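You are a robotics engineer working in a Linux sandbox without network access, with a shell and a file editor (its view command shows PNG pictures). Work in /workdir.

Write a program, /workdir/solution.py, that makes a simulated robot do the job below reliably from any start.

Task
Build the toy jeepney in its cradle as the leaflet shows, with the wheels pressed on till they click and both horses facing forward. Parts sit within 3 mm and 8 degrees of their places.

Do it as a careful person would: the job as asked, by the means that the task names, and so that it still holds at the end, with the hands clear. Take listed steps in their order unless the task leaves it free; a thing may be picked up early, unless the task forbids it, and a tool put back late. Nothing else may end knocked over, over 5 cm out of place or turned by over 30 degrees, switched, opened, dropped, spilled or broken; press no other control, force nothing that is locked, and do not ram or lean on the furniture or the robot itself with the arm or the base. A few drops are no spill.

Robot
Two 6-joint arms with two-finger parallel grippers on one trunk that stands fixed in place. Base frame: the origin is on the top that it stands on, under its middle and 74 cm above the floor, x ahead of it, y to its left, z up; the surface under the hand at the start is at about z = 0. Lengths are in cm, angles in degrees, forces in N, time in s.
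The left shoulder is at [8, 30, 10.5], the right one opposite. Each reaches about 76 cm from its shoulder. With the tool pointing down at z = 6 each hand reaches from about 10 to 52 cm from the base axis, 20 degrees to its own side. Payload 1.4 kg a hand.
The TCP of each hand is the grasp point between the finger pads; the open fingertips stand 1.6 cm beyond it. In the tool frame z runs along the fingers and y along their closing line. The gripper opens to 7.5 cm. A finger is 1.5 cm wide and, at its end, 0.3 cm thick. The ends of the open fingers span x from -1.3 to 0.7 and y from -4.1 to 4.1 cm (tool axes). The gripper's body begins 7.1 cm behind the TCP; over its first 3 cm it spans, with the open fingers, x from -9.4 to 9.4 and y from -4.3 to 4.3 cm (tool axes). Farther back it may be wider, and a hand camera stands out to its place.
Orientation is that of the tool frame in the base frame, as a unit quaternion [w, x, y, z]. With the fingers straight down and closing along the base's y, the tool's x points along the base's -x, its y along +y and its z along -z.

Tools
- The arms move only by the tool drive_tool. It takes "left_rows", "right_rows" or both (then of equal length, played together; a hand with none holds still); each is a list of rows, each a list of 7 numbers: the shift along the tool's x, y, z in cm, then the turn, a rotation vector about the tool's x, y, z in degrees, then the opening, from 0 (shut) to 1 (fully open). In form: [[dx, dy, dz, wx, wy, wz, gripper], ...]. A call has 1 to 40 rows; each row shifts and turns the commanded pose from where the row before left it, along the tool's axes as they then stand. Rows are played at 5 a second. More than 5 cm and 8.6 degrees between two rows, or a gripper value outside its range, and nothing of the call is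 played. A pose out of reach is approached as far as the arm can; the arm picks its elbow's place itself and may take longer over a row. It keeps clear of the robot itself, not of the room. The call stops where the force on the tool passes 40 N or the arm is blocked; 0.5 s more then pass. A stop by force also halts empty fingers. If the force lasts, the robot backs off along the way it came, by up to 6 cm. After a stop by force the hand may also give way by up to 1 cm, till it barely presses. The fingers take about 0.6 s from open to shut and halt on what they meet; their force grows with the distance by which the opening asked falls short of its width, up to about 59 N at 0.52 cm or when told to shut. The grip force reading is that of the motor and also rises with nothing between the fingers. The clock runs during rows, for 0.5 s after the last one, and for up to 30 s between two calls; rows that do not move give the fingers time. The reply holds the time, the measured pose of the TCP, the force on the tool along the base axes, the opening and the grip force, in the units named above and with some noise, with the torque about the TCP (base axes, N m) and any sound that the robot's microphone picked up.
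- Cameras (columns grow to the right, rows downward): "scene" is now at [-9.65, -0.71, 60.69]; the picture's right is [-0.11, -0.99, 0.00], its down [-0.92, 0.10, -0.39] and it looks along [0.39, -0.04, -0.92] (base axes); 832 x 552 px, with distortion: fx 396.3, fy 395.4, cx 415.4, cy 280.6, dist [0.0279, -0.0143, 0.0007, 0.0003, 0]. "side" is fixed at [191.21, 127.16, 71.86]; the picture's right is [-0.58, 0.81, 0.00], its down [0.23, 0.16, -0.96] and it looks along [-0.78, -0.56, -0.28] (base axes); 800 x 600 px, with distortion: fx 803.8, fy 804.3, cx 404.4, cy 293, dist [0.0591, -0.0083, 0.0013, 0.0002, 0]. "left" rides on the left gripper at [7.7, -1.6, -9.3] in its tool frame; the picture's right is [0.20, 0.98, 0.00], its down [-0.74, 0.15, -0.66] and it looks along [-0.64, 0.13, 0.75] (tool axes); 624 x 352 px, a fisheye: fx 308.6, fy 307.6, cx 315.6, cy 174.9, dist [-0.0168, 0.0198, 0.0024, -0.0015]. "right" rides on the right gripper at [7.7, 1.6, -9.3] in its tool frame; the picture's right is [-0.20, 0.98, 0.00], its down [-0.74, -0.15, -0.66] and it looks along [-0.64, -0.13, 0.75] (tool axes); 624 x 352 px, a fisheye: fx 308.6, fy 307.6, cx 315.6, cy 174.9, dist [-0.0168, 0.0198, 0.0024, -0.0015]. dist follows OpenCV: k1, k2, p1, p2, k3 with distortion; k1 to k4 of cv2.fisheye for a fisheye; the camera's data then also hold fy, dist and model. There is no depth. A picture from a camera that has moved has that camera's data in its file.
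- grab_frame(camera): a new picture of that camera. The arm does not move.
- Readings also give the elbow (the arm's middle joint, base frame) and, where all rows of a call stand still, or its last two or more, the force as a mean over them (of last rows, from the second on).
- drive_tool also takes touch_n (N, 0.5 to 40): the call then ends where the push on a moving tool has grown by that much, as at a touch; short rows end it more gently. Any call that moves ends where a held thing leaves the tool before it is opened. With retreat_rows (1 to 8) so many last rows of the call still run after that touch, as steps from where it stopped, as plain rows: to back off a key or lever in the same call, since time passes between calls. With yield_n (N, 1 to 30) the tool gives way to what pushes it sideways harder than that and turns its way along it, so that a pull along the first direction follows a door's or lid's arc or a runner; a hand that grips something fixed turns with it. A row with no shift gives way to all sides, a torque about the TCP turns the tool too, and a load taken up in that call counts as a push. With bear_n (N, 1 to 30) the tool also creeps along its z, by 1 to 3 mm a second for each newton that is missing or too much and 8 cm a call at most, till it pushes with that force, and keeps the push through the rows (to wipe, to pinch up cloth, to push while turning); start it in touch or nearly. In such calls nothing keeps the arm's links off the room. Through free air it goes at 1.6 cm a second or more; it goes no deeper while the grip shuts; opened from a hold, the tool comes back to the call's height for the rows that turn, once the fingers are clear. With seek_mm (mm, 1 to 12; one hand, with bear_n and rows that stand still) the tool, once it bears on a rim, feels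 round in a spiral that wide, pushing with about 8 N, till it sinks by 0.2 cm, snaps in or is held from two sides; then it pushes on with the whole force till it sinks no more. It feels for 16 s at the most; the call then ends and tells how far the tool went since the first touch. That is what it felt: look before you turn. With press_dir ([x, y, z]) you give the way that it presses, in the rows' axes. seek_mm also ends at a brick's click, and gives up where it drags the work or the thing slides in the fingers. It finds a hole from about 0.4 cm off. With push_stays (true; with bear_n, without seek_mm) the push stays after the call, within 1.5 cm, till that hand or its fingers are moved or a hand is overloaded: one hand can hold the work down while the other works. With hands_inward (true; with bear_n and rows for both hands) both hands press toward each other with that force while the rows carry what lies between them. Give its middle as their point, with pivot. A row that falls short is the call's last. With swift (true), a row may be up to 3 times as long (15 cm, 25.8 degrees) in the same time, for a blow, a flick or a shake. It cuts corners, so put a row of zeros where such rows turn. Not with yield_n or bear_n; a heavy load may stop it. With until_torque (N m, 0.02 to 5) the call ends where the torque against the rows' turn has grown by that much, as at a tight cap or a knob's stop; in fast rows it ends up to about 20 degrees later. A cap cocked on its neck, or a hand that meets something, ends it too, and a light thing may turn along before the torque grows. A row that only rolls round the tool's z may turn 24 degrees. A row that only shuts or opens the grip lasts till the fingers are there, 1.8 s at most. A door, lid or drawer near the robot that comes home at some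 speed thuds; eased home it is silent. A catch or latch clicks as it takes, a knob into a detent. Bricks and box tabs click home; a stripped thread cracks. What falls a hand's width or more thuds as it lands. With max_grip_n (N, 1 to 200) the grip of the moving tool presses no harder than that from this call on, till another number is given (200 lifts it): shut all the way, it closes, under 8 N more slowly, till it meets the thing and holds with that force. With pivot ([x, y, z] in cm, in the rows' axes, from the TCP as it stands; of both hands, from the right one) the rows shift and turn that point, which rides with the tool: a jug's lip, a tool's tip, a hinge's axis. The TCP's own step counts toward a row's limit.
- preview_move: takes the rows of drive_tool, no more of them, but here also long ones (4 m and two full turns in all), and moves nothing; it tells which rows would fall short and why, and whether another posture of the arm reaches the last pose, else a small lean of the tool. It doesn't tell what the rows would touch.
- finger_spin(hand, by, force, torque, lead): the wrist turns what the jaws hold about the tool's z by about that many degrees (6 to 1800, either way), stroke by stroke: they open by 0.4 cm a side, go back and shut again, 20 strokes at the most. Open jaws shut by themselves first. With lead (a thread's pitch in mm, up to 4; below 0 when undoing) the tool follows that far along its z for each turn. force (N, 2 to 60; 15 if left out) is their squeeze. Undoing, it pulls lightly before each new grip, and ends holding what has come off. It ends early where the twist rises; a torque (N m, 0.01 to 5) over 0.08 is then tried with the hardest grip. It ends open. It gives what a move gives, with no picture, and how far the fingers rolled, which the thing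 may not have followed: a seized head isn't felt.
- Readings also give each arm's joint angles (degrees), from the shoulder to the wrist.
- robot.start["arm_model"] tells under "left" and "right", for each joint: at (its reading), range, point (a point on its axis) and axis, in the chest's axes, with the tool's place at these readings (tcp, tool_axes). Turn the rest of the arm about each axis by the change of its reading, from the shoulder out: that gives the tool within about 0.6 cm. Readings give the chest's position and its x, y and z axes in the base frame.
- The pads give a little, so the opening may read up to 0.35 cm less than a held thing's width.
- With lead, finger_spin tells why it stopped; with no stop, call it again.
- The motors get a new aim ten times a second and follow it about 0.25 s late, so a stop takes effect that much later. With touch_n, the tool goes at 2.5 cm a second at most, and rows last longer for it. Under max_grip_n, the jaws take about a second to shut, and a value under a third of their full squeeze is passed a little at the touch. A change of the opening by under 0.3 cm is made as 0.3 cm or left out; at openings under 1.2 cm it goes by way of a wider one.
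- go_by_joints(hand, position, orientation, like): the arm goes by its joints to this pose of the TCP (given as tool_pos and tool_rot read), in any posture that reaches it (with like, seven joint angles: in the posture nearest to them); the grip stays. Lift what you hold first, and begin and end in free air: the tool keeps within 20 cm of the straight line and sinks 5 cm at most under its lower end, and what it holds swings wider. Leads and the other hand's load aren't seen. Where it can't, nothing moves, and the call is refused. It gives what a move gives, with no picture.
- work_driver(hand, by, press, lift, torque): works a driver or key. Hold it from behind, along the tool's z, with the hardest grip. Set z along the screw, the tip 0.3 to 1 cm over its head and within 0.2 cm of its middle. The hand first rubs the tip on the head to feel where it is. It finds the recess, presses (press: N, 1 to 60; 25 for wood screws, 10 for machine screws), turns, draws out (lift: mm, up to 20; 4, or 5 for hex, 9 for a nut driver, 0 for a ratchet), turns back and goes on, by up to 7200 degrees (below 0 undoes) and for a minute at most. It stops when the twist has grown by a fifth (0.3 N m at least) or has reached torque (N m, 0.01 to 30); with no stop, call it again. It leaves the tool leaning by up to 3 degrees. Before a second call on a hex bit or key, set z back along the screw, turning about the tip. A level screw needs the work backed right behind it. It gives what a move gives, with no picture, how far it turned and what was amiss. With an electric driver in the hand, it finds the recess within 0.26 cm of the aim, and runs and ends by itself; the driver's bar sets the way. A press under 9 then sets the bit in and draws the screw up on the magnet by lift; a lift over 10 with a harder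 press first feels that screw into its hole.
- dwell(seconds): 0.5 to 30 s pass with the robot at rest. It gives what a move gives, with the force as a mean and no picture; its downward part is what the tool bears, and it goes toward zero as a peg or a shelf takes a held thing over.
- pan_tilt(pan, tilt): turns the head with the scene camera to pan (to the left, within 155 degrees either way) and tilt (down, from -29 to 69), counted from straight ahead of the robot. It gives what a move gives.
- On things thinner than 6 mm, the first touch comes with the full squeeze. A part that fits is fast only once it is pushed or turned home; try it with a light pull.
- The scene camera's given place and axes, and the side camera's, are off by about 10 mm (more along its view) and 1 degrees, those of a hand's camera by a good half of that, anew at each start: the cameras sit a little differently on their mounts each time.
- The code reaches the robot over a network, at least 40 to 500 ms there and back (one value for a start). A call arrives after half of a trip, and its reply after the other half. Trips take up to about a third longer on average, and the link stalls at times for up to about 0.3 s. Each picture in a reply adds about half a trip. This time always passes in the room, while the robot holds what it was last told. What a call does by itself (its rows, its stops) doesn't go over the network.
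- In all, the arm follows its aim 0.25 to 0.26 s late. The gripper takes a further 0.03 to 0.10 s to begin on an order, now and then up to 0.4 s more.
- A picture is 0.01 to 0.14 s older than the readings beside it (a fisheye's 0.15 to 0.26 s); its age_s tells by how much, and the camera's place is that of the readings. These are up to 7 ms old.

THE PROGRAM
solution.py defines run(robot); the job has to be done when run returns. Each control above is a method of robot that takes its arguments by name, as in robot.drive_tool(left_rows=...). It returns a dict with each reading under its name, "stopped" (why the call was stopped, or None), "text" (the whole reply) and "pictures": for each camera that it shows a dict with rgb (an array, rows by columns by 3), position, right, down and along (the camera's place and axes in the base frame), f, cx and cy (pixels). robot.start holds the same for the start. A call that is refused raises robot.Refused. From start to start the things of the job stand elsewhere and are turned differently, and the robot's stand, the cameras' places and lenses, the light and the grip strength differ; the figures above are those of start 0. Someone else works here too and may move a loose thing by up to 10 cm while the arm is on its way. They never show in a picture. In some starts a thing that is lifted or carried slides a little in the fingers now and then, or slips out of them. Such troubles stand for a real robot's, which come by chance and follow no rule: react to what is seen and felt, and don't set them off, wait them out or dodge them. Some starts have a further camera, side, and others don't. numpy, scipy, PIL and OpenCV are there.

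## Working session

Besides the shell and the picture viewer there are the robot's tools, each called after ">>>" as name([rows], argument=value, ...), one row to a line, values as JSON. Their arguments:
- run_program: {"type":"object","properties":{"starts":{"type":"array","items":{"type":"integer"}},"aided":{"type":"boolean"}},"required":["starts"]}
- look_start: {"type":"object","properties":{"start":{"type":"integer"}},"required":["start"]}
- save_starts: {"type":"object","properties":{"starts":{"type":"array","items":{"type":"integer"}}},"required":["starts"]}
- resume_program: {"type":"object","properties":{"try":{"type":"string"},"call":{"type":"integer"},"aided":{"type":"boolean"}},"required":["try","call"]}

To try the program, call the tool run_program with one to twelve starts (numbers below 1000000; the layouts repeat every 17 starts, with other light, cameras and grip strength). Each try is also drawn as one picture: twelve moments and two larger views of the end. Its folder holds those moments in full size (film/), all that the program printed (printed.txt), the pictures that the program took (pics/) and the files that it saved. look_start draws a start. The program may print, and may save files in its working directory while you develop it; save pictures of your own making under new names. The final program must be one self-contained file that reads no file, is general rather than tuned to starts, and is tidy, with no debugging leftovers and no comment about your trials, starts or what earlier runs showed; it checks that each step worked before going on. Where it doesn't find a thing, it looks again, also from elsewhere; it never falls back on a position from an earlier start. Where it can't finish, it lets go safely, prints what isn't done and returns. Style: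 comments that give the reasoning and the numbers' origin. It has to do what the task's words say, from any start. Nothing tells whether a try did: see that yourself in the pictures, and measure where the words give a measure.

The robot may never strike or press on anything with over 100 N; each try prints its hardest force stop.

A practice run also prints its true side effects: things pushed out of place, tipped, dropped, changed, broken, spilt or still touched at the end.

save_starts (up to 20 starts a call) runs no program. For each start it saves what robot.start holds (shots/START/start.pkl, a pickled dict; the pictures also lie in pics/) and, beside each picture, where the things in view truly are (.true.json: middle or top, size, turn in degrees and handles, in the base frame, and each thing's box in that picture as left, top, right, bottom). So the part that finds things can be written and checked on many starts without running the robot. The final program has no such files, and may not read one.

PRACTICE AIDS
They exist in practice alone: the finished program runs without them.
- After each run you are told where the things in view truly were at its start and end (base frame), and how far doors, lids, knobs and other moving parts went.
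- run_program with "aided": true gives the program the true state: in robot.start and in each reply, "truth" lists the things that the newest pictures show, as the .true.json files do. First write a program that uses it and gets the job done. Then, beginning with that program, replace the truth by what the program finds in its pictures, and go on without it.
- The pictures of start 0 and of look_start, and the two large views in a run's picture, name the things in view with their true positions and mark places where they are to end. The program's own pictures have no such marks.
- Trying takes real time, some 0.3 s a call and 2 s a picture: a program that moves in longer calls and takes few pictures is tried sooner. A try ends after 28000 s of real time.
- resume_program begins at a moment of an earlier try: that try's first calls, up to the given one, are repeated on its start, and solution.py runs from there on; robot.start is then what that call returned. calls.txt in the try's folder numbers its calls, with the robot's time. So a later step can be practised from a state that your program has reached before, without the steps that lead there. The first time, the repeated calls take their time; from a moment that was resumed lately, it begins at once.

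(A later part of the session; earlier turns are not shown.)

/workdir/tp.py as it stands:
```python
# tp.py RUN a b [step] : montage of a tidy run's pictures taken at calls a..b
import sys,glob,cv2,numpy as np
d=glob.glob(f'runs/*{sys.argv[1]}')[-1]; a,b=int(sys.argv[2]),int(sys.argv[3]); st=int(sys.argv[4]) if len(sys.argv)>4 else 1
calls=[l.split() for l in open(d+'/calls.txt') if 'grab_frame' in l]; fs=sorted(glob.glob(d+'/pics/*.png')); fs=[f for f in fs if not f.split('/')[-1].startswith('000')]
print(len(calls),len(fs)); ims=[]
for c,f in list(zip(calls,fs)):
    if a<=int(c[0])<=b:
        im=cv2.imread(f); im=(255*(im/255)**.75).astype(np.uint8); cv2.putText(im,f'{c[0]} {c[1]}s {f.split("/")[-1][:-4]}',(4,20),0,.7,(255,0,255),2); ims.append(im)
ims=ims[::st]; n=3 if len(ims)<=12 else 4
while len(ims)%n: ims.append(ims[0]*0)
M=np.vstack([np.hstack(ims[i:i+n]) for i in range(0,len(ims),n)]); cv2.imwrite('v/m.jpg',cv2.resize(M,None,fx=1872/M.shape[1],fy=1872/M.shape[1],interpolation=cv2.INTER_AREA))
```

>>> run_program(starts=[238,239,240,241,242,243,244,245,246,247,248,249])

```text
start 238: the program ran to its end; ended at 970 s after 460 calls; force stops 0; side effects: none; picture: runs/031_start238/film.png
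truly, at the start (base frame, cm): side panel middle [37.3, 23.8, 3.9], turned -50.0 degrees; toy horse middle [46.6, 14.0, 2.6], turned 40.0 degrees; toy bench middle [60.1, 12.7, 1.1], turned 65.0 degrees; side panel middle [8.5, -16.2, 3.9], turned -42.0 degrees; toy bench middle [59.3, 21.9, 1.1], turned -135.0 degrees; windscreen middle [40.7, 9.0, 3.9], turned -50.0 degrees; toy bonnet middle [39.5, 42.0, 2.0], turned -93.0 degrees; toy roof middle [-9.7, -25.1, 1.5], turned -150.0 degrees; route sign middle [36.2, 4.0, 1.3], turned -144.0 degrees; toy wheel middle [28.4, 21.9, 3.0], turned -50.0 degrees; toy wheel middle [33.9, 15.4, 3.0], turned -50.0 degrees; toy wheel middle [10.6, -7.3, 3.0], turned 138.0 degrees; toy wheel middle [17.0, -13.0, 3.0], turned 138.0 degrees; parts board middle [36.8, 18.1, 0.8], turned -140.0 degrees; jeepney leaflet middle [43.5, -23.8, 13.3], turned -134.0 degrees; parts board middle [14.2, -15.8, 0.8], turned -132.0 degrees
truly, at the end (base frame, cm): side panel middle [34.6, -1.3, 7.9], turned -45.0 degrees; toy horse middle [22.7, 7.9, 10.0], turned -45.0 degrees; toy bench middle [34.5, -3.5, 5.9], turned 135.0 degrees; side panel middle [29.6, -6.3, 7.9], turned -45.0 degrees; toy horse middle [20.4, 5.6, 10.0], turned -45.0 degrees; toy bench middle [31.7, -6.2, 5.9], turned 135.0 degrees; windscreen middle [26.0, 2.4, 7.9], turned -45.0 degrees; toy bonnet middle [23.0, 5.4, 6.8], turned -45.0 degrees; toy roof middle [31.4, -3.1, 11.9], turned -45.0 degrees; route sign middle [26.3, 1.9, 12.9], turned 134.0 degrees; toy wheel middle [26.4, 9.1, 3.0], turned -45.0 degrees; toy wheel middle [37.7, -2.2, 3.0], turned -45.0 degrees; toy wheel middle [19.2, 1.9, 3.0], turned 135.0 degrees; toy wheel middle [30.5,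 -9.4, 3.0], turned -45.0 degrees
The wheel is in place.
The wheel is in place.
The wheel is in place.
The wheel is in place.
The bench is in place.
Setback with the bench: the bench is not where it was.
The bench is in place.
The windscreen is in place.
The bonnet is in place.
Setback with the panel: the panel does not sit right.
The panel is in place.
The panel is in place.
The roof is in place.
The sign is in place.
The horse is in place.
The horse is in place.
The jeepney is built.

start 239: the program ran to its end; ended at 888 s after 415 calls; force stops 0; side effects: none; picture: runs/031_start239/film.png
truly, at the start (base frame, cm): side panel middle [18.8, 52.6, 3.9], turned 5.0 degrees; toy horse middle [32.2, 54.4, 2.6], turned 95.0 degrees; toy bench middle [13.6, 68.1, 1.1], turned -70.0 degrees; side panel middle [24.0, 11.0, 3.9], turned -3.0 degrees; toy horse middle [37.4, 9.6, 2.6], turned -93.0 degrees; toy bench middle [23.0, 74.3, 1.1], turned -66.0 degrees; windscreen middle [32.8, 46.7, 3.9], turned 5.0 degrees; toy bonnet middle [38.5, 79.7, 2.0], turned 34.0 degrees; toy roof middle [43.7, -4.7, 1.5], turned 92.0 degrees; route sign middle [36.9, 26.4, 1.3], turned 100.0 degrees; toy wheel middle [15.2, 44.2, 3.0], turned 5.0 degrees; toy wheel middle [23.7, 45.0, 3.0], turned 5.0 degrees; toy wheel middle [20.1, 19.2, 3.0], turned 177.0 degrees; toy wheel middle [28.6, 18.8, 3.0], turned 177.0 degrees; jeepney chassis middle [31.1, 35.0, 3.8], turned 0.0 degrees; jeepney leaflet middle [60.1, 36.3, 13.3], turned -92.0 degrees
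truly, at the end (base frame, cm): side panel middle [35.2, 38.6, 7.9], turned 1.0 degrees; toy horse middle [20.2, 36.4, 10.0], turned 1.0 degrees; toy bench middle [36.7, 37.1, 5.9], turned -179.0 degrees; side panel middle [35.3, 31.5, 7.9], turned 1.0 degrees; toy horse middle [20.3, 33.2, 10.0], turned 0.0 degrees; toy bench middle [36.7, 33.2, 5.9], turned -179.0 degrees; windscreen middle [26.7, 34.9, 7.9], turned 1.0 degrees; toy bonnet middle [22.3, 34.9, 6.8], turned 1.0 degrees; toy roof middle [34.4, 35.1, 11.9], turned 1.0 degrees; route sign middle [27.3, 35.1, 12.9], turned 1.0 degrees; toy wheel middle [22.1, 40.0, 3.0], turned 1.0 degrees; toy wheel middle [38.1, 40.2, 3.0], turned 1.0 degrees; toy wheel middle [22.2, 29.8, 3.0], turned -179.0 degrees; toy wheel middle [38.2, 30.0, 3.0], turned -179.0 degrees; parts board middle [23.2, 48.9, 0.8], turned -85.0 degrees
The wheel is in place.
The wheel is in place.
The wheel is in place.
The wheel is in place.
The bench is in place.
The bench is in place.
The windscreen is in place.
The bonnet is in place.
The panel is in place.
The panel is in place.
The roof is in place.
The sign is in place.
The horse is in place.
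The horse is in place.
The jeepney is built.

start 240: the program ran to its end; ended at 785 s after 464 calls; force stops 0; side effects: none; picture: runs/031_start240/film.png
truly, at the start (base frame, cm): side panel middle [54.2, 37.0, 3.9], turned -44.0 degrees; toy horse middle [64.5, 28.2, 2.6], turned 46.0 degrees; toy bench middle [56.9, 12.0, 1.1], turned 158.0 degrees; side panel middle [21.6, 2.3, 3.9], turned -43.0 degrees; toy horse middle [31.0, -7.4, 2.6], turned -133.0 degrees; toy bench middle [76.0, 17.6, 1.1], turned -127.0 degrees; windscreen middle [59.2, 22.6, 3.9], turned -44.0 degrees; toy bonnet middle [74.8, 37.4, 2.0], turned 136.0 degrees; toy roof middle [18.6, -16.8, 1.5], turned -79.0 degrees; route sign middle [45.2, 25.2, 1.3], turned 67.0 degrees; toy wheel middle [45.6, 34.1, 3.0], turned -43.0 degrees; toy wheel middle [51.8, 28.3, 3.0], turned -43.0 degrees; toy wheel middle [23.9, 11.1, 3.0], turned 137.0 degrees; toy wheel middle [30.1, 5.3, 3.0], turned 137.0 degrees; jeepney chassis middle [43.2, 13.4, 3.8], turned -45.0 degrees; parts board middle [54.4, 31.3, 0.8], turned -134.0 degrees
truly, at the end (base frame, cm): side panel middle [48.7, 13.0, 7.9], turned -45.0 degrees; toy horse middle [36.6, 22.1, 10.0], turned -45.0 degrees; toy bench middle [45.9, 8.1, 5.9], turned 135.0 degrees; side panel middle [43.7, 8.0, 7.9], turned -45.0 degrees; toy horse middle [34.4, 19.9, 10.0], turned -44.0 degrees; toy bench middle [48.6, 10.8, 5.9], turned 135.0 degrees; windscreen middle [40.1, 16.5, 7.9], turned -45.0 degrees; toy bonnet middle [37.0, 19.6, 6.8], turned -45.0 degrees; toy roof middle [45.5, 11.2, 11.9], turned -45.0 degrees; route sign middle [40.5, 16.2, 12.9], turned 135.0 degrees; toy wheel middle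 [40.5, 23.3, 3.0], turned -45.0 degrees; toy wheel middle [51.8, 12.0, 3.0], turned 135.0 degrees; toy wheel middle [33.3, 16.1, 3.0], turned 135.0 degrees; toy wheel middle [44.7, 4.8, 3.0], turned -45.0 degrees
The wheel is in place.
Setback with the wheel: out of reach.
The wheel is in place.
The wheel is in place.
The wheel is in place.
The bench is in place.
The bench is in place.
The windscreen is in place.
The bonnet is in place.
The panel is in place.
The panel is in place.
The roof is in place.
Setback with the sign: the arm was stopped.
The sign is in place.
The horse is in place.
The horse is in place.
The jeepney is built.

start 241: the program ran to its end; ended at 1053 s after 654 calls; force stops 0; side effects: none; picture: runs/031_start241/film.png
truly, at the start (base frame, cm): side panel middle [58.2, 33.5, 3.9], turned -55.0 degrees; toy horse middle [66.6, 22.9, 2.6], turned 35.0 degrees; toy bench middle [79.4, 28.9, 1.1], turned -64.0 degrees; side panel middle [24.1, 1.7, 3.9], turned -45.0 degrees; toy horse middle [33.2, -8.3, 2.6], turned -135.0 degrees; toy bench middle [79.2, 47.6, 1.1], turned 165.0 degrees; windscreen middle [60.3, 18.4, 3.9], turned -55.0 degrees; toy bonnet middle [42.8, 55.9, 2.0], turned -21.0 degrees; toy roof middle [26.3, -17.3, 1.5], turned 121.0 degrees; route sign middle [33.5, 28.8, 1.3], turned -151.0 degrees; toy wheel middle [49.2, 32.3, 3.0], turned -55.0 degrees; toy wheel middle [54.1, 25.4, 3.0], turned -55.0 degrees; toy wheel middle [26.8, 10.4, 3.0], turned 135.0 degrees; toy wheel middle [32.8, 4.4, 3.0], turned 135.0 degrees; jeepney chassis middle [46.7, 16.9, 3.8], turned -45.0 degrees; parts board middle [57.3, 27.9, 0.8], turned -145.0 degrees
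truly, at the end (base frame, cm): side panel middle [52.2, 16.6, 7.9], turned -44.0 degrees; toy horse middle [40.2, 25.5, 10.0], turned -45.0 degrees; toy bench middle [49.4, 11.6, 5.9], turned -44.0 degrees; side panel middle [47.3, 11.4, 7.9], turned -44.0 degrees; toy horse middle [37.9, 23.3, 10.0], turned -44.0 degrees; toy bench middle [52.2, 14.3, 5.9], turned 136.0 degrees; windscreen middle [43.7, 19.9, 7.9], turned -44.0 degrees; toy bonnet middle [40.5, 23.0, 6.8], turned -45.0 degrees; toy roof middle [49.2, 14.5, 11.9], turned -44.0 degrees; route sign middle [44.1, 19.5, 12.9], turned -44.0 degrees; toy wheel middle [43.9, 26.8, 3.0], turned -44.0 degrees; toy wheel middle [55.4, 15.6, 3.0], turned 136.0 degrees; toy wheel middle [36.8, 19.5, 3.0], turned 136.0 degrees; toy wheel middle [48.3, 8.3, 3.0], turned -44.0 degrees
The wheel is in place.
Setback with the wheel: the wheel does not go into its place.
The wheel is in place.
The wheel is in place.
The wheel is in place.
The bench is in place.
The bench is in place.
The windscreen is in place.
The bonnet is in place.
The panel is in place.
The panel is in place.
Setback with the roof: the roof is not where it was.
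The roof is in place.
The sign is in place.
The horse is in place.
The horse is in place.
The jeepney is built.

start 242: the program ran to its end; ended at 615 s after 394 calls; force stops 0; side effects: none; picture: runs/031_start242/film.png
truly, at the start (base frame, cm): side panel middle [55.0, 45.1, 3.9], turned -45.0 degrees; toy horse middle [65.0, 36.1, 2.6], turned 45.0 degrees; toy bench middle [54.7, 23.9, 1.1], turned 114.0 degrees; side panel middle [25.9, 4.1, 3.9], turned -27.0 degrees; toy horse middle [37.6, -2.7, 2.6], turned -117.0 degrees; toy bench middle [66.4, 46.4, 1.1], turned 149.0 degrees; windscreen middle [59.6, 30.6, 3.9], turned -45.0 degrees; toy bonnet middle [56.1, 61.3, 2.0], turned 63.0 degrees; toy roof middle [16.4, -8.4, 1.5], turned -51.0 degrees; route sign middle [41.9, 9.8, 1.8], turned -58.0 degrees; toy wheel middle [46.3, 42.5, 3.0], turned -45.0 degrees; toy wheel middle [52.3, 36.5, 3.0], turned -45.0 degrees; toy wheel middle [25.8, 13.2, 3.0], turned 153.0 degrees; toy wheel middle [33.3, 9.3, 3.0], turned 153.0 degrees; parts board middle [31.3, 5.8, 0.8], turned -117.0 degrees; jeepney leaflet middle [59.7, -2.1, 13.3], turned -133.0 degrees
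truly, at the end (base frame, cm): side panel middle [48.7, 20.0, 7.9], turned -44.0 degrees; toy horse middle [36.7, 29.2, 10.0], turned -46.0 degrees; toy bench middle [45.9, 15.1, 5.9], turned 136.0 degrees; side panel middle [43.7, 15.0, 7.9], turned -45.0 degrees; toy horse middle [34.4, 26.9, 10.0], turned -45.0 degrees; toy bench middle [48.6, 17.9, 5.9], turned 136.0 degrees; windscreen middle [40.1, 23.5, 7.9], turned -45.0 degrees; toy bonnet middle [37.0, 26.6, 6.8], turned -45.0 degrees; toy roof middle [45.7, 18.2, 11.9], turned -44.0 degrees; route sign middle [40.6, 23.2, 12.9], turned 136.0 degrees; toy wheel middle [40.4, 30.3, 3.0], turned -44.0 degrees; toy wheel middle [51.9, 19.1, 3.0], turned 136.0 degrees; toy wheel middle [33.3, 23.1, 3.0], turned 136.0 degrees; toy wheel middle [44.7, 11.8, 3.0], turned 135.0 degrees
The wheel is in place.
The wheel is in place.
The wheel is in place.
The wheel is in place.
The bench is in place.
The bench is in place.
The windscreen is in place.
The bonnet is in place.
The panel is in place.
The panel is in place.
The roof is in place.
The sign is in place.
The horse is in place.
The horse is in place.
The jeepney is built.

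start 243: the program ran to its end; ended at 1049 s after 571 calls; force stops 0; side effects: none; picture: runs/031_start243/film.png
truly, at the start (base frame, cm): side panel middle [51.8, 39.0, 3.9], turned -48.0 degrees; toy horse middle [61.3, 29.4, 2.6], turned 42.0 degrees; toy bench middle [36.6, 60.5, 1.1], turned -164.0 degrees; side panel middle [17.2, 9.4, 3.9], turned -46.0 degrees; toy horse middle [26.1, -0.8, 2.6], turned -136.0 degrees; toy bench middle [68.2, 43.1, 1.1], turned 90.0 degrees; windscreen middle [55.6, 24.3, 3.9], turned -48.0 degrees; toy bonnet middle [76.9, 56.3, 2.0], turned 143.0 degrees; toy roof middle [11.8, -11.7, 1.5], turned 21.0 degrees; route sign middle [20.8, 10.0, 2.1], turned -146.0 degrees; toy wheel middle [43.0, 36.9, 3.0], turned -48.0 degrees; toy wheel middle [48.6, 30.5, 3.0], turned -48.0 degrees; toy wheel middle [20.0, 18.0, 3.0], turned 134.0 degrees; toy wheel middle [25.9, 11.9, 3.0], turned 134.0 degrees; jeepney leaflet middle [61.1, 1.2, 13.3], turned -134.0 degrees; parts board middle [22.9, 9.3, 0.8], turned -136.0 degrees
truly, at the end (base frame, cm): side panel middle [48.7, 20.1, 7.9], turned -44.0 degrees; toy horse middle [36.7, 29.1, 10.0], turned -45.0 degrees; toy bench middle [48.7, 17.8, 5.9], turned 136.0 degrees; side panel middle [43.7, 15.0, 7.9], turned -44.0 degrees; toy horse middle [34.5, 26.9, 10.0], turned -44.0 degrees; toy bench middle [46.0, 15.0, 5.9], turned -45.0 degrees; windscreen middle [40.1, 23.5, 7.9], turned -45.0 degrees; toy bonnet middle [37.0, 26.6, 6.8], turned -45.0 degrees; toy roof middle [45.6, 18.2, 11.9], turned -45.0 degrees; route sign middle [40.6, 23.3, 12.9], turned -44.0 degrees; toy wheel middle [40.4, 30.3, 3.0], turned 136.0 degrees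; toy wheel middle [51.9, 19.1, 3.0], turned 136.0 degrees; toy wheel middle [33.3, 23.0, 3.0], turned 136.0 degrees; toy wheel middle [44.8, 11.8, 3.0], turned 136.0 degrees
The wheel is in place.
The wheel is in place.
The wheel is in place.
The wheel is in place.
The bench is in place.
The bench is in place.
The windscreen is in place.
The bonnet is in place.
The panel is in place.
The panel is in place.
The roof is in place.
The sign is in place.
The horse is in place.
The horse is in place.
The jeepney is built.

start 244: the program ran to its end; ended at 605 s after 385 calls; force stops 0; side effects: none; picture: runs/031_start244/film.png
truly, at the start (base frame, cm): side panel middle [43.6, 33.1, 3.9], turned -30.0 degrees; toy horse middle [55.6, 27.0, 2.6], turned 60.0 degrees; toy bench middle [70.7, 27.1, 1.1], turned 8.0 degrees; side panel middle [12.2, 10.8, 3.9], turned -57.0 degrees; toy horse middle [19.0, -0.9, 2.6], turned -147.0 degrees; toy bench middle [55.1, 49.6, 1.1], turned 39.0 degrees; windscreen middle [51.8, 20.3, 3.9], turned -30.0 degrees; toy bonnet middle [33.5, 50.9, 2.0], turned -78.0 degrees; toy roof middle [4.2, -12.1, 1.5], turned -141.0 degrees; route sign middle [56.6, 9.2, 1.3], turned 118.0 degrees; toy wheel middle [35.9, 28.3, 3.0], turned -30.0 degrees; toy wheel middle [43.2, 24.1, 3.0], turned -30.0 degrees; toy wheel middle [16.6, 18.8, 3.0], turned 123.0 degrees; toy wheel middle [21.2, 11.6, 3.0], turned 123.0 degrees; parts board middle [45.0, 27.6, 0.8], turned -120.0 degrees; jeepney chassis middle [36.1, 13.4, 3.8], turned -45.0 degrees
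truly, at the end (base frame, cm): side panel middle [41.6, 13.0, 7.9], turned -45.0 degrees; toy horse middle [29.6, 22.0, 10.0], turned -45.0 degrees; toy bench middle [41.6, 10.7, 5.9], turned -44.0 degrees; side panel middle [36.6, 7.9, 7.9], turned -44.0 degrees; toy horse middle [27.4, 19.7, 10.0], turned -44.0 degrees; toy bench middle [38.9, 8.1, 5.9], turned -44.0 degrees; windscreen middle [33.0, 16.5, 7.9], turned -44.0 degrees; toy bonnet middle [29.9, 19.4, 6.8], turned -45.0 degrees; toy roof middle [38.5, 11.2, 11.9], turned -44.0 degrees; route sign middle [33.4, 16.2, 12.9], turned 136.0 degrees; toy wheel middle [33.3, 23.2, 3.0], turned -44.0 degrees; toy wheel middle [44.8, 12.0, 3.0], turned -44.0 degrees; toy wheel middle [26.2, 16.0, 3.0], turned 136.0 degrees; toy wheel middle [37.7, 4.8, 3.0], turned 136.0 degrees; jeepney leaflet middle [51.3, -13.5, 13.3], turned -135.0 degrees
The wheel is in place.
The wheel is in place.
The wheel is in place.
The wheel is in place.
The bench is in place.
Setback with the bench: something is in the way of the bench.
Setback with the bench: out of reach.
The bench is in place.
The windscreen is in place.
The bonnet is in place.
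The panel is in place.
The panel is in place.
The roof is in place.
Setback with the sign: the sign is not where it was.
The sign is in place.
The horse is in place.
The horse is in place.
The jeepney is built.

start 245: the program ran to its end; ended at 856 s after 399 calls; force stops 0; side effects: none; picture: runs/031_start245/film.png
truly, at the start (base frame, cm): side panel middle [27.9, 53.2, 3.9], turned 5.0 degrees; toy horse middle [41.3, 55.0, 2.6], turned 95.0 degrees; toy bench middle [42.6, 38.1, 1.1], turned 162.0 degrees; side panel middle [22.6, -1.5, 3.9], turned 11.0 degrees; toy horse middle [36.0, 0.5, 2.6], turned -79.0 degrees; toy bench middle [52.6, 59.4, 1.1], turned 69.0 degrees; windscreen middle [41.9, 47.3, 3.9], turned 5.0 degrees; toy bonnet middle [9.0, 59.0, 2.0], turned -122.0 degrees; toy roof middle [43.2, -21.1, 1.5], turned 62.0 degrees; route sign middle [38.0, 15.6, 1.3], turned 64.0 degrees; toy wheel middle [24.3, 44.9, 3.0], turned 5.0 degrees; toy wheel middle [32.8, 45.6, 3.0], turned 5.0 degrees; toy wheel middle [16.9, 5.5, 3.0], turned -169.0 degrees; toy wheel middle [25.2, 7.2, 3.0], turned -169.0 degrees; parts board middle [32.2, 49.5, 0.8], turned -85.0 degrees; parts board middle [25.8, 3.2, 0.8], turned -79.0 degrees
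truly, at the end (base frame, cm): side panel middle [40.2, 28.6, 7.9], turned 0.0 degrees; toy horse middle [25.3, 26.5, 10.0], turned 0.0 degrees; toy bench middle [41.8, 27.0, 5.9], turned -180.0 degrees; side panel middle [40.3, 21.5, 7.9], turned 1.0 degrees; toy horse middle [25.4, 23.4, 10.0], turned 1.0 degrees; toy bench middle [41.8, 23.2, 5.9], turned 1.0 degrees; windscreen middle [31.7, 25.0, 7.9], turned 1.0 degrees; toy bonnet middle [27.3, 25.0, 6.8], turned 0.0 degrees; toy roof middle [39.2, 25.1, 11.9], turned 0.0 degrees; route sign middle [32.2, 25.1, 12.9], turned -179.0 degrees; toy wheel middle [27.1, 30.0, 3.0], turned 0.0 degrees; toy wheel middle [43.1, 30.2, 3.0], turned 0.0 degrees; toy wheel middle [27.2, 19.9, 3.0], turned -180.0 degrees; toy wheel middle [43.2, 20.0, 3.0], turned -180.0 degrees
The wheel is in place.
The wheel is in place.
The wheel is in place.
The wheel is in place.
The bench is in place.
The bench is in place.
The windscreen is in place.
The bonnet is in place.
Setback with the panel: the panel does not sit right.
The panel is in place.
The panel is in place.
The roof is in place.
The sign is in place.
The horse is in place.
The horse is in place.
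The jeepney is built.

start 246: the program ran to its end; ended at 730 s after 423 calls; force stops 0; side effects: none; picture: runs/031_start246/film.png
truly, at the start (base frame, cm): side panel middle [58.0, 28.7, 3.9], turned -44.0 degrees; toy horse middle [68.3, 19.9, 2.6], turned 46.0 degrees; toy bench middle [68.1, 33.3, 1.1], turned 158.0 degrees; side panel middle [23.4, 2.5, 3.9], turned -56.0 degrees; toy horse middle [30.4, -9.0, 2.6], turned -146.0 degrees; toy bench middle [69.9, 48.1, 1.1], turned 2.0 degrees; windscreen middle [63.0, 14.3, 3.9], turned -44.0 degrees; toy bonnet middle [52.3, 53.6, 2.0], turned -52.0 degrees; toy roof middle [21.1, -23.9, 1.5], turned -36.0 degrees; route sign middle [14.3, -9.9, 1.3], turned -122.0 degrees; toy wheel middle [49.4, 25.9, 3.0], turned -43.0 degrees; toy wheel middle [55.5, 20.0, 3.0], turned -43.0 degrees; toy wheel middle [27.6, 10.6, 3.0], turned 124.0 degrees; toy wheel middle [32.4, 3.5, 3.0], turned 124.0 degrees; jeepney chassis middle [43.2, 13.4, 3.8], turned -45.0 degrees; parts board middle [58.1, 23.1, 0.8], turned -134.0 degrees
truly, at the end (base frame, cm): side panel middle [48.7, 13.0, 7.9], turned -44.0 degrees; toy horse middle [36.7, 21.9, 10.0], turned -45.0 degrees; toy bench middle [46.0, 8.0, 5.9], turned 136.0 degrees; side panel middle [43.8, 7.9, 7.9], turned -44.0 degrees; toy horse middle [34.5, 19.6, 10.0], turned -45.0 degrees; toy bench middle [48.6, 10.8, 5.9], turned -44.0 degrees; windscreen middle [40.1, 16.4, 7.9], turned -44.0 degrees; toy bonnet middle [37.0, 19.4, 6.8], turned -45.0 degrees; toy roof middle [45.6, 11.2, 11.9], turned -44.0 degrees; route sign middle [40.5, 16.2, 12.9], turned -44.0 degrees; toy wheel middle [40.4, 23.2, 3.0], turned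 -44.0 degrees; toy wheel middle [51.9, 12.0, 3.0], turned -44.0 degrees; toy wheel middle [33.3, 15.9, 3.0], turned 136.0 degrees; toy wheel middle [44.8, 4.8, 3.0], turned -44.0 degrees
The wheel is in place.
The wheel is in place.
The wheel is in place.
The wheel is in place.
The bench is in place.
The bench is in place.
The windscreen is in place.
The bonnet is in place.
The panel is in place.
The panel is in place.
The roof is in place.
The sign is in place.
The horse is in place.
The horse is in place.
The jeepney is built.

start 247: the program ran to its end; ended at 758 s after 468 calls; force stops 0; side effects: none; picture: runs/031_start247/film.png
truly, at the start (base frame, cm): side panel middle [53.4, 43.2, 3.9], turned -45.0 degrees; toy horse middle [63.5, 34.2, 2.6], turned 45.0 degrees; toy bench middle [61.0, 49.3, 1.1], turned -24.0 degrees; side panel middle [25.4, 7.4, 3.9], turned -26.0 degrees; toy horse middle [37.2, 0.7, 2.6], turned -116.0 degrees; toy bench middle [54.1, 21.7, 1.1], turned -42.0 degrees; windscreen middle [58.1, 28.7, 3.9], turned -45.0 degrees; toy bonnet middle [76.1, 41.0, 2.0], turned 29.0 degrees; toy roof middle [20.1, -15.9, 1.5], turned 46.0 degrees; route sign middle [15.5, 1.8, 1.3], turned 7.0 degrees; toy wheel middle [44.7, 40.5, 3.0], turned -45.0 degrees; toy wheel middle [50.8, 34.6, 3.0], turned -45.0 degrees; toy wheel middle [25.1, 16.4, 3.0], turned 154.0 degrees; toy wheel middle [32.7, 12.7, 3.0], turned 154.0 degrees; parts board middle [30.8, 9.2, 0.8], turned -116.0 degrees; jeepney leaflet middle [63.1, -1.8, 13.3], turned -137.0 degrees
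truly, at the end (base frame, cm): side panel middle [48.7, 20.0, 7.9], turned -45.0 degrees; toy horse middle [36.7, 29.0, 10.0], turned -44.0 degrees; toy bench middle [48.6, 17.9, 5.9], turned -44.0 degrees; side panel middle [43.8, 15.0, 7.9], turned -45.0 degrees; toy horse middle [34.5, 26.7, 10.0], turned -45.0 degrees; toy bench middle [45.9, 15.1, 5.9], turned -44.0 degrees; windscreen middle [40.1, 23.5, 7.9], turned -44.0 degrees; toy bonnet middle [37.0, 26.5, 6.8], turned -44.0 degrees; toy roof middle [45.6, 18.2, 11.9], turned -45.0 degrees; route sign middle [40.6, 23.1, 12.9], turned 136.0 degrees; toy wheel middle [40.4, 30.3, 3.0], turned -44.0 degrees; toy wheel middle [51.8, 19.1, 3.0], turned -44.0 degrees; toy wheel middle [33.3, 23.1, 3.0], turned 135.0 degrees; toy wheel middle [44.7, 11.8, 3.0], turned 135.0 degrees
The wheel is in place.
The wheel is in place.
The wheel is in place.
The wheel is in place.
The bench is in place.
The bench is in place.
The windscreen is in place.
Setback with the bonnet: a part slipped out of the fingers.
The bonnet is in place.
The panel is in place.
The panel is in place.
The roof is in place.
Setback with the sign: the sign does not sit right.
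The sign is in place.
The horse is in place.
The horse is in place.
The roof is in place.
The jeepney is built.

start 248: the program ran to its end; ended at 701 s after 385 calls; force stops 0; side effects: none; picture: runs/031_start248/film.png
truly, at the start (base frame, cm): side panel middle [30.2, 57.5, 3.9], turned -3.0 degrees; toy horse middle [43.7, 57.4, 2.6], turned 87.0 degrees; toy bench middle [37.7, 67.3, 1.1], turned -3.0 degrees; side panel middle [29.9, 10.3, 3.9], turned -1.0 degrees; toy horse middle [43.4, 9.2, 2.6], turned -91.0 degrees; toy bench middle [40.1, 75.7, 1.1], turned 96.0 degrees; windscreen middle [43.3, 49.7, 3.9], turned -3.0 degrees; toy bonnet middle [21.1, 73.2, 2.0], turned 113.0 degrees; toy roof middle [21.6, -5.1, 1.5], turned 132.0 degrees; route sign middle [37.4, 26.5, 1.3], turned -147.0 degrees; toy wheel middle [25.5, 49.7, 3.0], turned -3.0 degrees; toy wheel middle [33.9, 49.3, 3.0], turned -3.0 degrees; toy wheel middle [25.8, 18.4, 3.0], turned 178.0 degrees; toy wheel middle [34.3, 18.2, 3.0], turned 178.0 degrees; parts board middle [34.0, 53.3, 0.8], turned -93.0 degrees; jeepney chassis middle [31.1, 35.0, 3.8], turned 0.0 degrees
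truly, at the end (base frame, cm): side panel middle [35.3, 38.6, 7.9], turned 0.0 degrees; toy horse middle [20.4, 36.6, 10.0], turned 0.0 degrees; toy bench middle [36.8, 33.1, 5.9], turned 0.0 degrees; side panel middle [35.3, 31.5, 7.9], turned 0.0 degrees; toy horse middle [20.4, 33.3, 10.0], turned 0.0 degrees; toy bench middle [36.8, 36.9, 5.9], turned 0.0 degrees; windscreen middle [26.7, 35.0, 7.9], turned 0.0 degrees; toy bonnet middle [22.4, 34.9, 6.8], turned 0.0 degrees; toy roof middle [34.3, 35.1, 11.9], turned 0.0 degrees; route sign middle [27.2, 35.1, 12.9], turned -180.0 degrees; toy wheel middle [22.2, 40.1, 3.0], turned 0.0 degrees; toy wheel middle [38.2, 40.1, 3.0], turned 0.0 degrees; toy wheel middle [22.2, 29.9, 3.0], turned -180.0 degrees; toy wheel middle [38.2, 29.9, 3.0], turned -180.0 degrees
The wheel is in place.
The wheel is in place.
The wheel is in place.
The wheel is in place.
Setback with the bench: there is no way to bring the bench to its place.
The bench is in place.
The bench is in place.
The windscreen is in place.
The bonnet is in place.
The panel is in place.
The panel is in place.
The roof is in place.
The sign is in place.
The horse is in place.
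The horse is in place.
The jeepney is built.

start 249: the program ran to its end; ended at 1343 s after 622 calls; force stops 0; side effects: none; picture: runs/031_start249/film.png
truly, at the start (base frame, cm): side panel middle [52.7, 36.3, 3.9], turned -44.0 degrees; toy horse middle [63.0, 27.5, 2.6], turned 46.0 degrees; toy bench middle [62.9, 42.3, 1.1], turned -86.0 degrees; side panel middle [17.0, 8.8, 3.9], turned -61.0 degrees; toy horse middle [23.0, -3.3, 2.6], turned -151.0 degrees; toy bench middle [67.7, 56.8, 1.1], turned 67.0 degrees; windscreen middle [57.7, 21.9, 3.9], turned -44.0 degrees; toy bonnet middle [55.8, 63.9, 2.0], turned 151.0 degrees; toy roof middle [18.0, -18.6, 1.5], turned -102.0 degrees; route sign middle [36.5, -4.6, 1.3], turned 117.0 degrees; toy wheel middle [44.1, 33.4, 3.0], turned -44.0 degrees; toy wheel middle [50.3, 27.6, 3.0], turned -44.0 degrees; toy wheel middle [21.9, 16.4, 3.0], turned 119.0 degrees; toy wheel middle [26.1, 9.0, 3.0], turned 119.0 degrees; jeepney leaflet middle [59.4, -4.1, 13.3], turned -134.0 degrees; parts board middle [22.5, 7.3, 0.8], turned -151.0 degrees
truly, at the end (base frame, cm): side panel middle [45.2, 16.5, 7.9], turned -44.0 degrees; toy horse middle [36.0, 22.8, 9.3], turned 135.0 degrees; toy bench middle [42.4, 11.6, 5.9], turned 136.0 degrees; side panel middle [40.2, 11.5, 7.9], turned -45.0 degrees; toy horse middle [31.0, 23.3, 10.0], turned -45.0 degrees; toy bench middle [45.2, 14.3, 5.9], turned -45.0 degrees; windscreen middle [36.5, 20.0, 7.9], turned -44.0 degrees; toy bonnet middle [33.5, 23.1, 6.8], turned -45.0 degrees; toy roof middle [42.0, 14.7, 11.9], turned -45.0 degrees; route sign middle [37.0, 19.8, 12.9], turned 136.0 degrees; toy wheel middle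 [36.9, 26.8, 3.0], turned -44.0 degrees; toy wheel middle [48.3, 15.6, 3.0], turned -44.0 degrees; toy wheel middle [29.8, 19.5, 3.0], turned 136.0 degrees; toy wheel middle [41.2, 8.3, 3.0], turned 136.0 degrees
The wheel is in place.
The wheel is in place.
The wheel is in place.
The wheel is in place.
The bench is in place.
The bench is in place.
The windscreen is in place.
The bonnet is in place.
The panel is in place.
The panel is in place.
Setback with the roof: the roof is not where it was.
The roof is in place.
The sign is in place.
The horse is in place.
Setback with the horse: the fingers did not close on the horse.
Setback with the horse: the horse does not sit right.
Setback with the horse: the horse was not found.
Setback with the horse: the horse was not found.
Setback with the horse: the horse was not found.
Stopped, as the horse was not found. Not in place: horse.
```

```bash
cd /workdir; grep -n "trace(" solution.py; cat > chk.py <<'E'
import numpy as np
# side panel L, horse, bench, side panel R, horse, bench, windscreen, bonnet, roof, sign, 4 wheels: x y z yaw
D={238:"34.6 -1.3 7.9 -45 22.7 7.9 10 -45 34.5 -3.5 5.9 135 29.6 -6.3 7.9 -45 20.4 5.6 10 -45 31.7 -6.2 5.9 135 26 2.4 7.9 -45 23 5.4 6.8 -45 31.4 -3.1 11.9 -45 26.3 1.9 12.9 134 26.4 9.1 3 -45 37.7 -2.2 3 -45 19.2 1.9 3 135 30.5 -9.4 3 -45",
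239:"35.2 38.6 7.9 1 20.2 36.4 10 1 36.7 37.1 5.9 -179 35.3 31.5 7.9 1 20.3 33.2 10 0 36.7 33.2 5.9 -179 26.7 34.9 7.9 1 22.3 34.9 6.8 1 34.4 35.1 11.9 1 27.3 35.1 12.9 1 22.1 40 3 1 38.1 40.2 3 1 22.2 29.8 3 -179 38.2 30 3 -179",
240:"48.7 13 7.9 -45 36.6 22.1 10 -45 45.9 8.1 5.9 135 43.7 8 7.9 -45 34.4 19.9 10 -44 48.6 10.8 5.9 135 40.1 16.5 7.9 -45 37 19.6 6.8 -45 45.5 11.2 11.9 -45 40.5 16.2 12.9 135 40.5 23.3 3 -45 51.8 12 3 135 33.3 16.1 3 135 44.7 4.8 3 -45",
241:"52.2 16.6 7.9 -44 40.2 25.5 10 -45 49.4 11.6 5.9 -44 47.3 11.4 7.9 -44 37.9 23.3 10 -44 52.2 14.3 5.9 136 43.7 19.9 7.9 -44 40.5 23 6.8 -45 49.2 14.5 11.9 -44 44.1 19.5 12.9 -44 43.9 26.8 3 -44 55.4 15.6 3 136 36.8 19.5 3 136 48.3 8.3 3 -44",
242:"48.7 20 7.9 -44 36.7 29.2 10 -46 45.9 15.1 5.9 136 43.7 15 7.9 -45 34.4 26.9 10 -45 48.6 17.9 5.9 136 40.1 23.5 7.9 -45 37 26.6 6.8 -45 45.7 18.2 11.9 -44 40.6 23.2 12.9 136 40.4 30.3 3 -44 51.9 19.1 3 136 33.3 23.1 3 136 44.7 11.8 3 135",
243:"48.7 20.1 7.9 -44 36.7 29.1 10 -45 48.7 17.8 5.9 136 43.7 15 7.9 -44 34.5 26.9 10 -44 46 15 5.9 -45 40.1 23.5 7.9 -45 37 26.6 6.8 -45 45.6 18.2 11.9 -45 40.6 23.3 12.9 -44 40.4 30.3 3 136 51.9 19.1 3 136 33.3 23 3 136 44.8 11.8 3 136",
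244:"41.6 13 7.9 -45 29.6 22 10 -45 41.6 10.7 5.9 -44 36.6 7.9 7.9 -44 27.4 19.7 10 -44 38.9 8.1 5.9 -44 33 16.5 7.9 -44 29.9 19.4 6.8 -45 38.5 11.2 11.9 -44 33.4 16.2 12.9 136 33.3 23.2 3 -44 44.8 12 3 -44 26.2 16 3 136 37.7 4.8 3 136",
245:"40.2 28.6 7.9 0 25.3 26.5 10 0 41.8 27 5.9 -180 40.3 21.5 7.9 1 25.4 23.4 10 1 41.8 23.2 5.9 1 31.7 25 7.9 1 27.3 25 6.8 0 39.2 25.1 11.9 0 32.2 25.1 12.9 -179 27.1 30 3 0 43.1 30.2 3 0 27.2 19.9 3 -180 43.2 20 3 -180",
246:"48.7 13 7.9 -44 36.7 21.9 10 -45 46 8 5.9 136 43.8 7.9 7.9 -44 34.5 19.6 10 -45 48.6 10.8 5.9 -44 40.1 16.4 7.9 -44 37 19.4 6.8 -45 45.6 11.2 11.9 -44 40.5 16.2 12.9 -44 40.4 23.2 3 -44 51.9 12 3 -44 33.3 15.9 3 136 44.8 4.8 3 -44",
247:"48.7 20 7.9 -45 36.7 29 10 -44 48.6 17.9 5.9 -44 43.8 15 7.9 -45 34.5 26.7 10 -45 45.9 15.1 5.9 -44 40.1 23.5 7.9 -44 37 26.5 6.8 -44 45.6 18.2 11.9 -45 40.6 23.1 12.9 136 40.4 30.3 3 -44 51.8 19.1 3 -44 33.3 23.1 3 135 44.7 11.8 3 135",
248:"35.3 38.6 7.9 0 20.4 36.6 10 0 36.8 33.1 5.9 0 35.3 31.5 7.9 0 20.4 33.3 10 0 36.8 36.9 5.9 0 26.7 35 7.9 0 22.4 34.9 6.8 0 34.3 35.1 11.9 0 27.2 35.1 12.9 -180 22.2 40.1 3 0 38.2 40.1 3 0 22.2 29.9 3 -180 38.2 29.9 3 -180"}
N="panel horse bench panel horse bench windscreen bonnet roof sign".split(); S=dict(panel=(4.2,3.55),horse=(-10.8,1.6),bench=(5.7,1.95),windscreen=(-4.4,0),bonnet=(-8.8,0),roof=(3.3,0),sign=(-3.8,0))
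for k,s in D.items():
    a=np.array(s.split(),float).reshape(14,4); w=a[10:,:2]; x=w[1]+w[3]-w[0]-w[2]; x/=np.linalg.norm(x); R=np.array([x,(-x[1],x[0])]); o=w.mean(0)+x; yaw=np.degrees(np.arctan2(x[1],x[0]))
    e=[np.linalg.norm((lambda p:(p[0],abs(p[1])))(R@(r[:2]-o))-np.array(S[n])) for n,r in zip(N,a)]
    t=[abs((r[3]-yaw+180)%360-180) for r in a[:10]]; t=[min(v,180-v) if n in('bench','sign') else v for n,v in zip(N,t)]
    print(k,f'worst {10*max(e):.1f} mm {N[np.argmax(e)]}; turn {max(t):.1f}')
E
python chk.py; tail -c 1500 runs/031_start249/calls.txt | tail -2; python tp.py 031_start249 400 520 2
```

```text
789:        return np.sqrt(np.trace(self.doubt(self.between(a, b)[1])[:3, :3]))
238 worst 1.8 mm sign; turn 1.0
239 worst 1.9 mm bench; turn 0.7
240 worst 2.2 mm roof; turn 0.9
241 worst 1.8 mm bench; turn 0.8
242 worst 1.8 mm bench; turn 1.5
243 worst 3.0 mm sign; turn 0.8
244 worst 2.6 mm sign; turn 0.8
245 worst 2.5 mm roof; turn 0.5
246 worst 2.9 mm sign; turn 0.9
247 worst 1.7 mm bench; turn 0.6
248 worst 2.2 mm roof; turn 0.0
621 1337.1 s grab_frame
622 1343.0 s drive_tool
219 219
```

View /workdir/v/m.jpg

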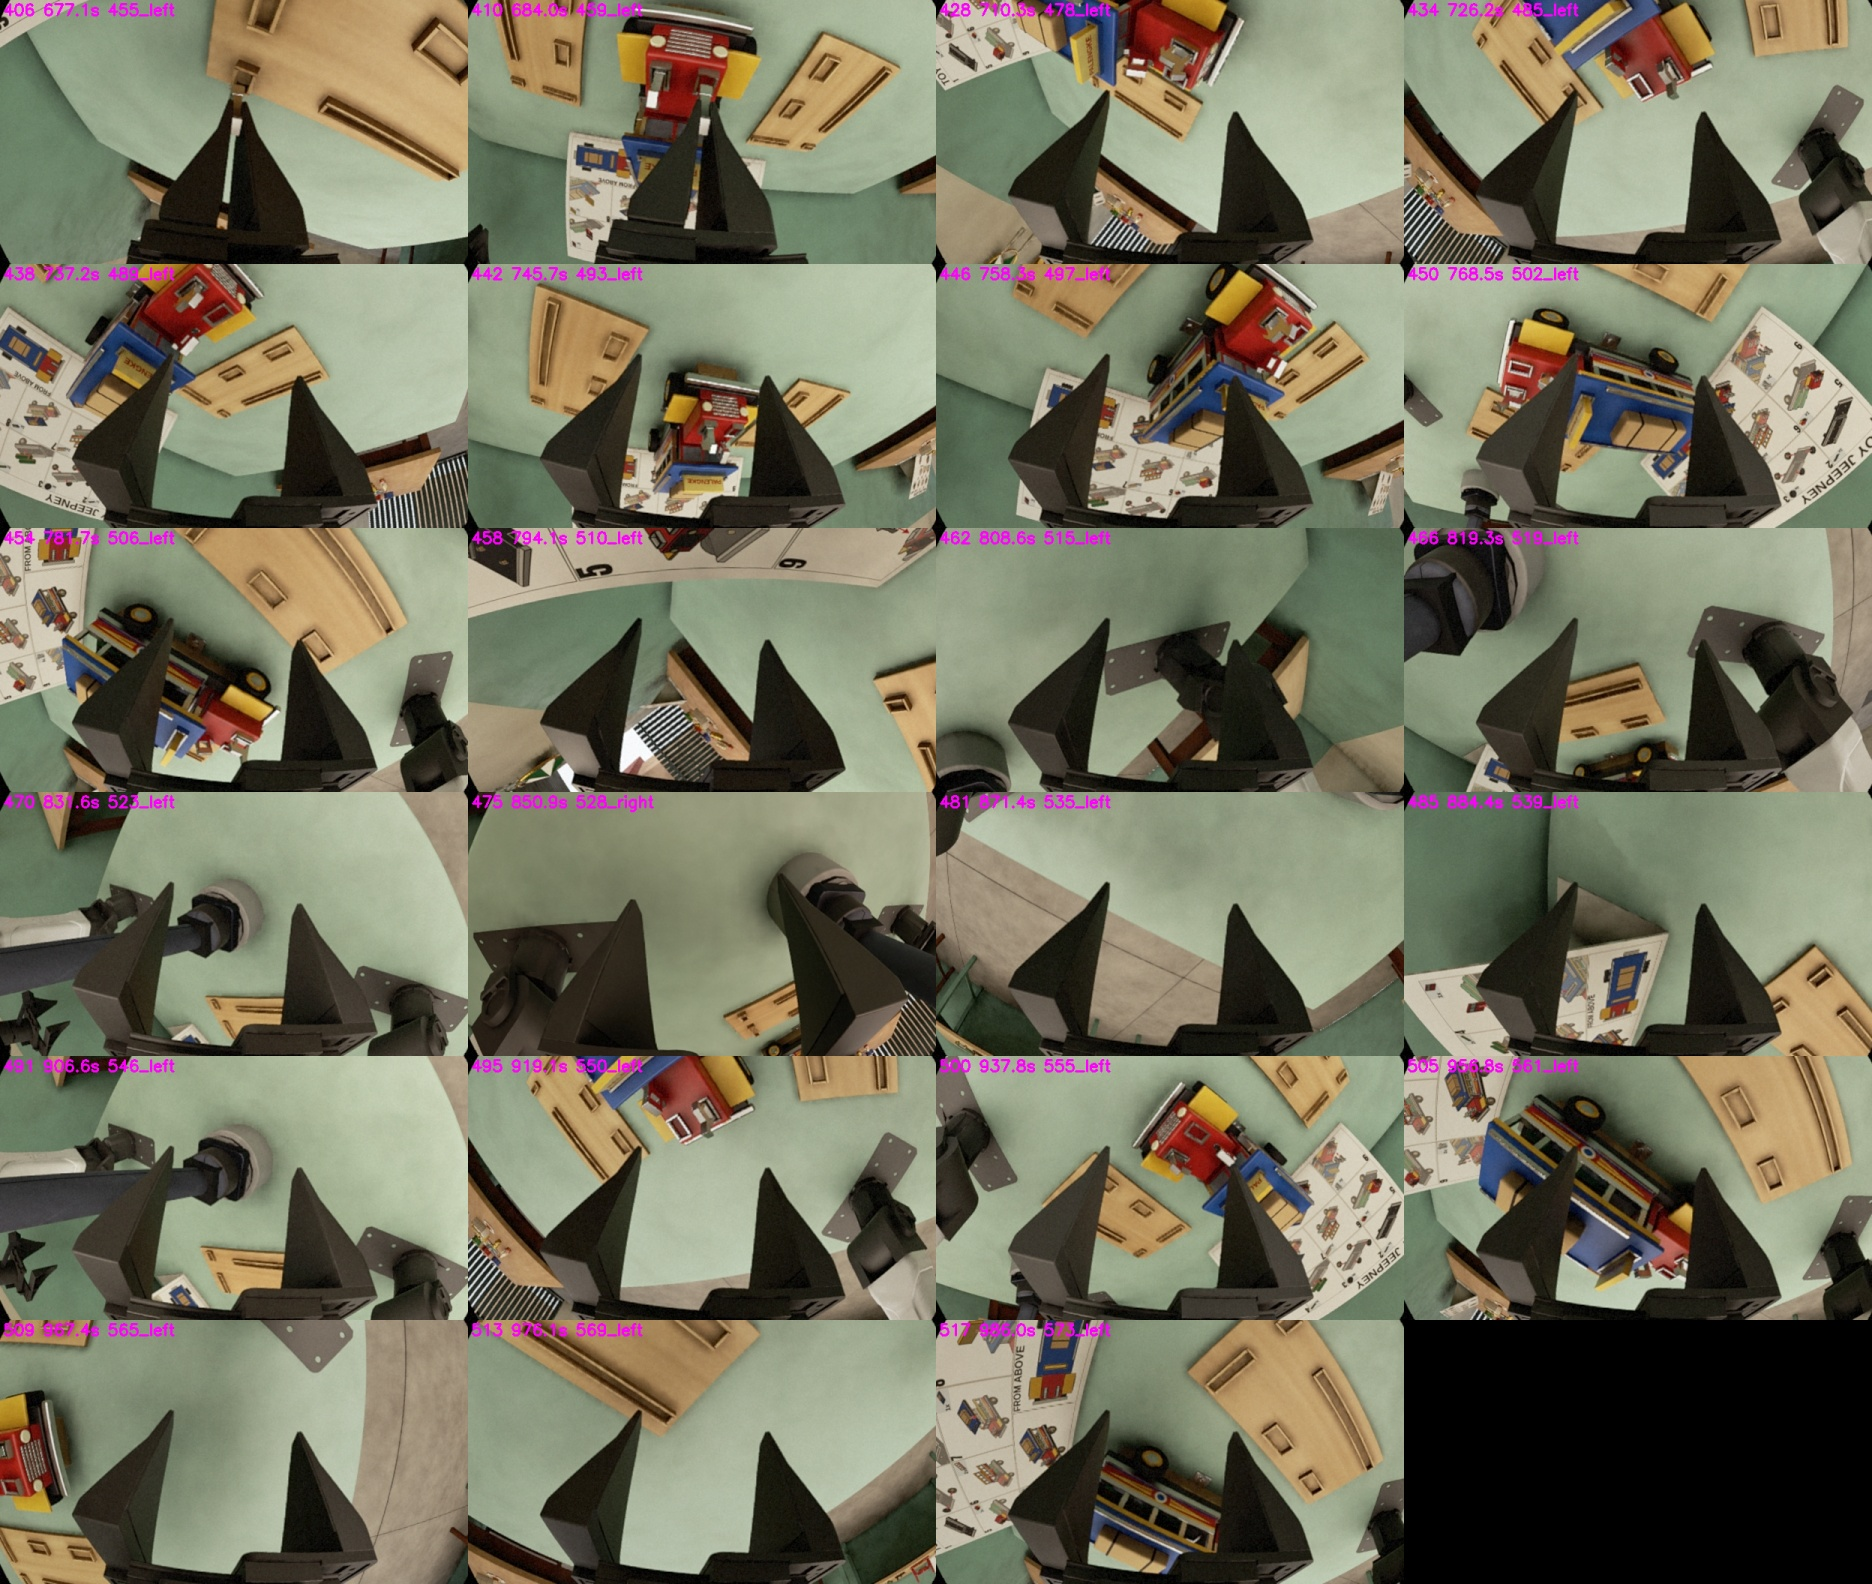

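```bash
cd /workdir; cat >> chk.py <<'E'
print()
E=[]
for k,s in D.items():
    a=np.array(s.split(),float).reshape(14,4); w=a[10:,:2]; x=w[1]+w[3]-w[0]-w[2]; x/=np.linalg.norm(x); R=np.array([x,(-x[1],x[0])]); o=w.mean(0)+x
    p=(a[:10,:2]-o)@R.T; E.append([(q[0]-S[n][0],q[1]-np.sign(q[1])*S[n][1]) for n,q in zip(N,p)])
E=10*np.array(E); np.set_printoptions(precision=1,suppress=True,linewidth=150); print(N); print(E[...,0]); print('mean x',E[...,0].mean(0)); print(E[...,1]); print('mean y',E[...,1].mean(0))
E
python chk.py | tail -27; python tp.py 031_start249 386 430; awk '$1>=396 && $1<=430' runs/031_start249/calls.txt | cut -c1-140 | tr '\n' ';'
```

```text
248 worst 2.2 mm roof; turn 0.0

['panel', 'horse', 'bench', 'panel', 'horse', 'bench', 'windscreen', 'bonnet', 'roof', 'sign']
[[-0.4  0.4 -0.5 -0.4  0.4 -1.2 -1.4  0.2 -1.3 -1.7]
 [-1.1 -1.3 -1.2 -0.9 -0.7 -1.7 -0.5 -0.5 -0.5 -0.5]
 [-1.2 -1.1 -1.5 -1.3 -1.2 -1.4 -0.8 -0.7 -2.2 -1.9]
 [-1.7  0.3 -1.8 -0.5 -0.9 -0.6  0.4 -0.1  0.5  0.1]
 [-0.8 -0.9 -1.4 -1.4 -1.1 -1.8 -0.7 -0.5 -0.6 -1. ]
 [-1.7 -0.4 -0.6 -1.9 -0.8 -0.4 -1.  -0.8 -1.6 -2. ]
 [-1.3 -0.1 -0.3 -1.6  0.2 -1.5 -1.4  0.2 -2.  -2.4]
 [-1.2 -0.4 -0.3 -0.8  0.4 -0.7 -0.5 -0.5 -2.5 -1.5]
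 [-1.4  0.5 -1.  -1.1  0.7 -1.8 -0.8  0.  -2.1 -2.6]
 [-0.7  0.7 -1.6 -0.4  1.2 -1.2 -0.5  0.4 -1.1 -0.1]
 [-1.  -0.  -1.  -1.  -0.  -1.  -1.  -0.  -2.  -2. ]]
mean x [-1.1 -0.2 -1.  -1.  -0.2 -1.2 -0.7 -0.2 -1.4 -1.4]
[[-0.1  0.3 -0.4  0.1 -0.3 -0.3  0.7  0.7  0.  -0.7]
 [-0.1 -0.8  0.7 -0.1 -0.8  0.7 -0.6 -0.   0.5  1.4]
 [ 0.3 -1.1  0.8  0.6 -0.2 -0.  -0.1 -0.   0.4  0.6]
 [ 0.3 -0.2 -0.1 -0.2 -0.  -0.2  0.1 -0.  -0.2  0. ]
 [-0.2  0.8  0.2  0.1  0.3  0.1 -0.   0.3  1.4  1.3]
 [ 0.3  0.5 -0.2 -0.2  1.4 -0.1  0.1  0.7  0.5  2.2]
 [-0.1  0.1 -0.6 -0.5  0.3  1.   0.5 -0.4  0.9  1.1]
 [-0.2 -0.3 -0.4 -0.2  0.7  0.6  0.1  0.5  0.4  1. ]
 [-0.  -0.2  0.3  0.2  0.  -0.5  0.  -0.   1.   1.4]
 [ 0.  -0.7  0.4  1.  -0.5  0.5  0.1 -0.4  1.   0.7]
 [ 0.5  0.   0.5  0.5 -1.  -0.5  0.  -1.   1.   1. ]]
mean y [ 0.  -0.1  0.1  0.1 -0.   0.1  0.1  0.   0.6  0.9]
219 219
396 666.2 s grab_frame;397 667.5 s drive_tool;398 668.9 s drive_tool;399 669.0 s grab_frame;400 670.4 s drive_tool;401 671.5 s drive_tool;402 672.5 s drive_tool;403 674.1 s drive_tool;404 675.5 s drive_tool;405 677.0 s drive_tool;406 677.1 s grab_frame;407 682.0 s drive_tool;408 682.1 s grab_frame;409 683.9 s drive_tool;410 684.0 s grab_frame;411 685.4 s drive_tool;412 686.5 s drive_tool;413 688.7 s drive_tool;414 690.0 s drive_tool;415 691.2 s drive_tool;416 692.3 s drive_tool;417 693.4 s drive_tool;418 694.4 s drive_tool;419 696.5 s drive_tool;420 697.7 s drive_tool;421 698.9 s drive_tool;422 701.0 s drive_tool;423 702.2 s drive_tool;424 703.3 s drive_tool;425 705.9 s drive_tool;426 706.0 s grab_frame;427 710.2 s drive_tool;428 710.3 s grab_frame;429 714.0 s drive_tool;430 717.9 s drive_tool;
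```

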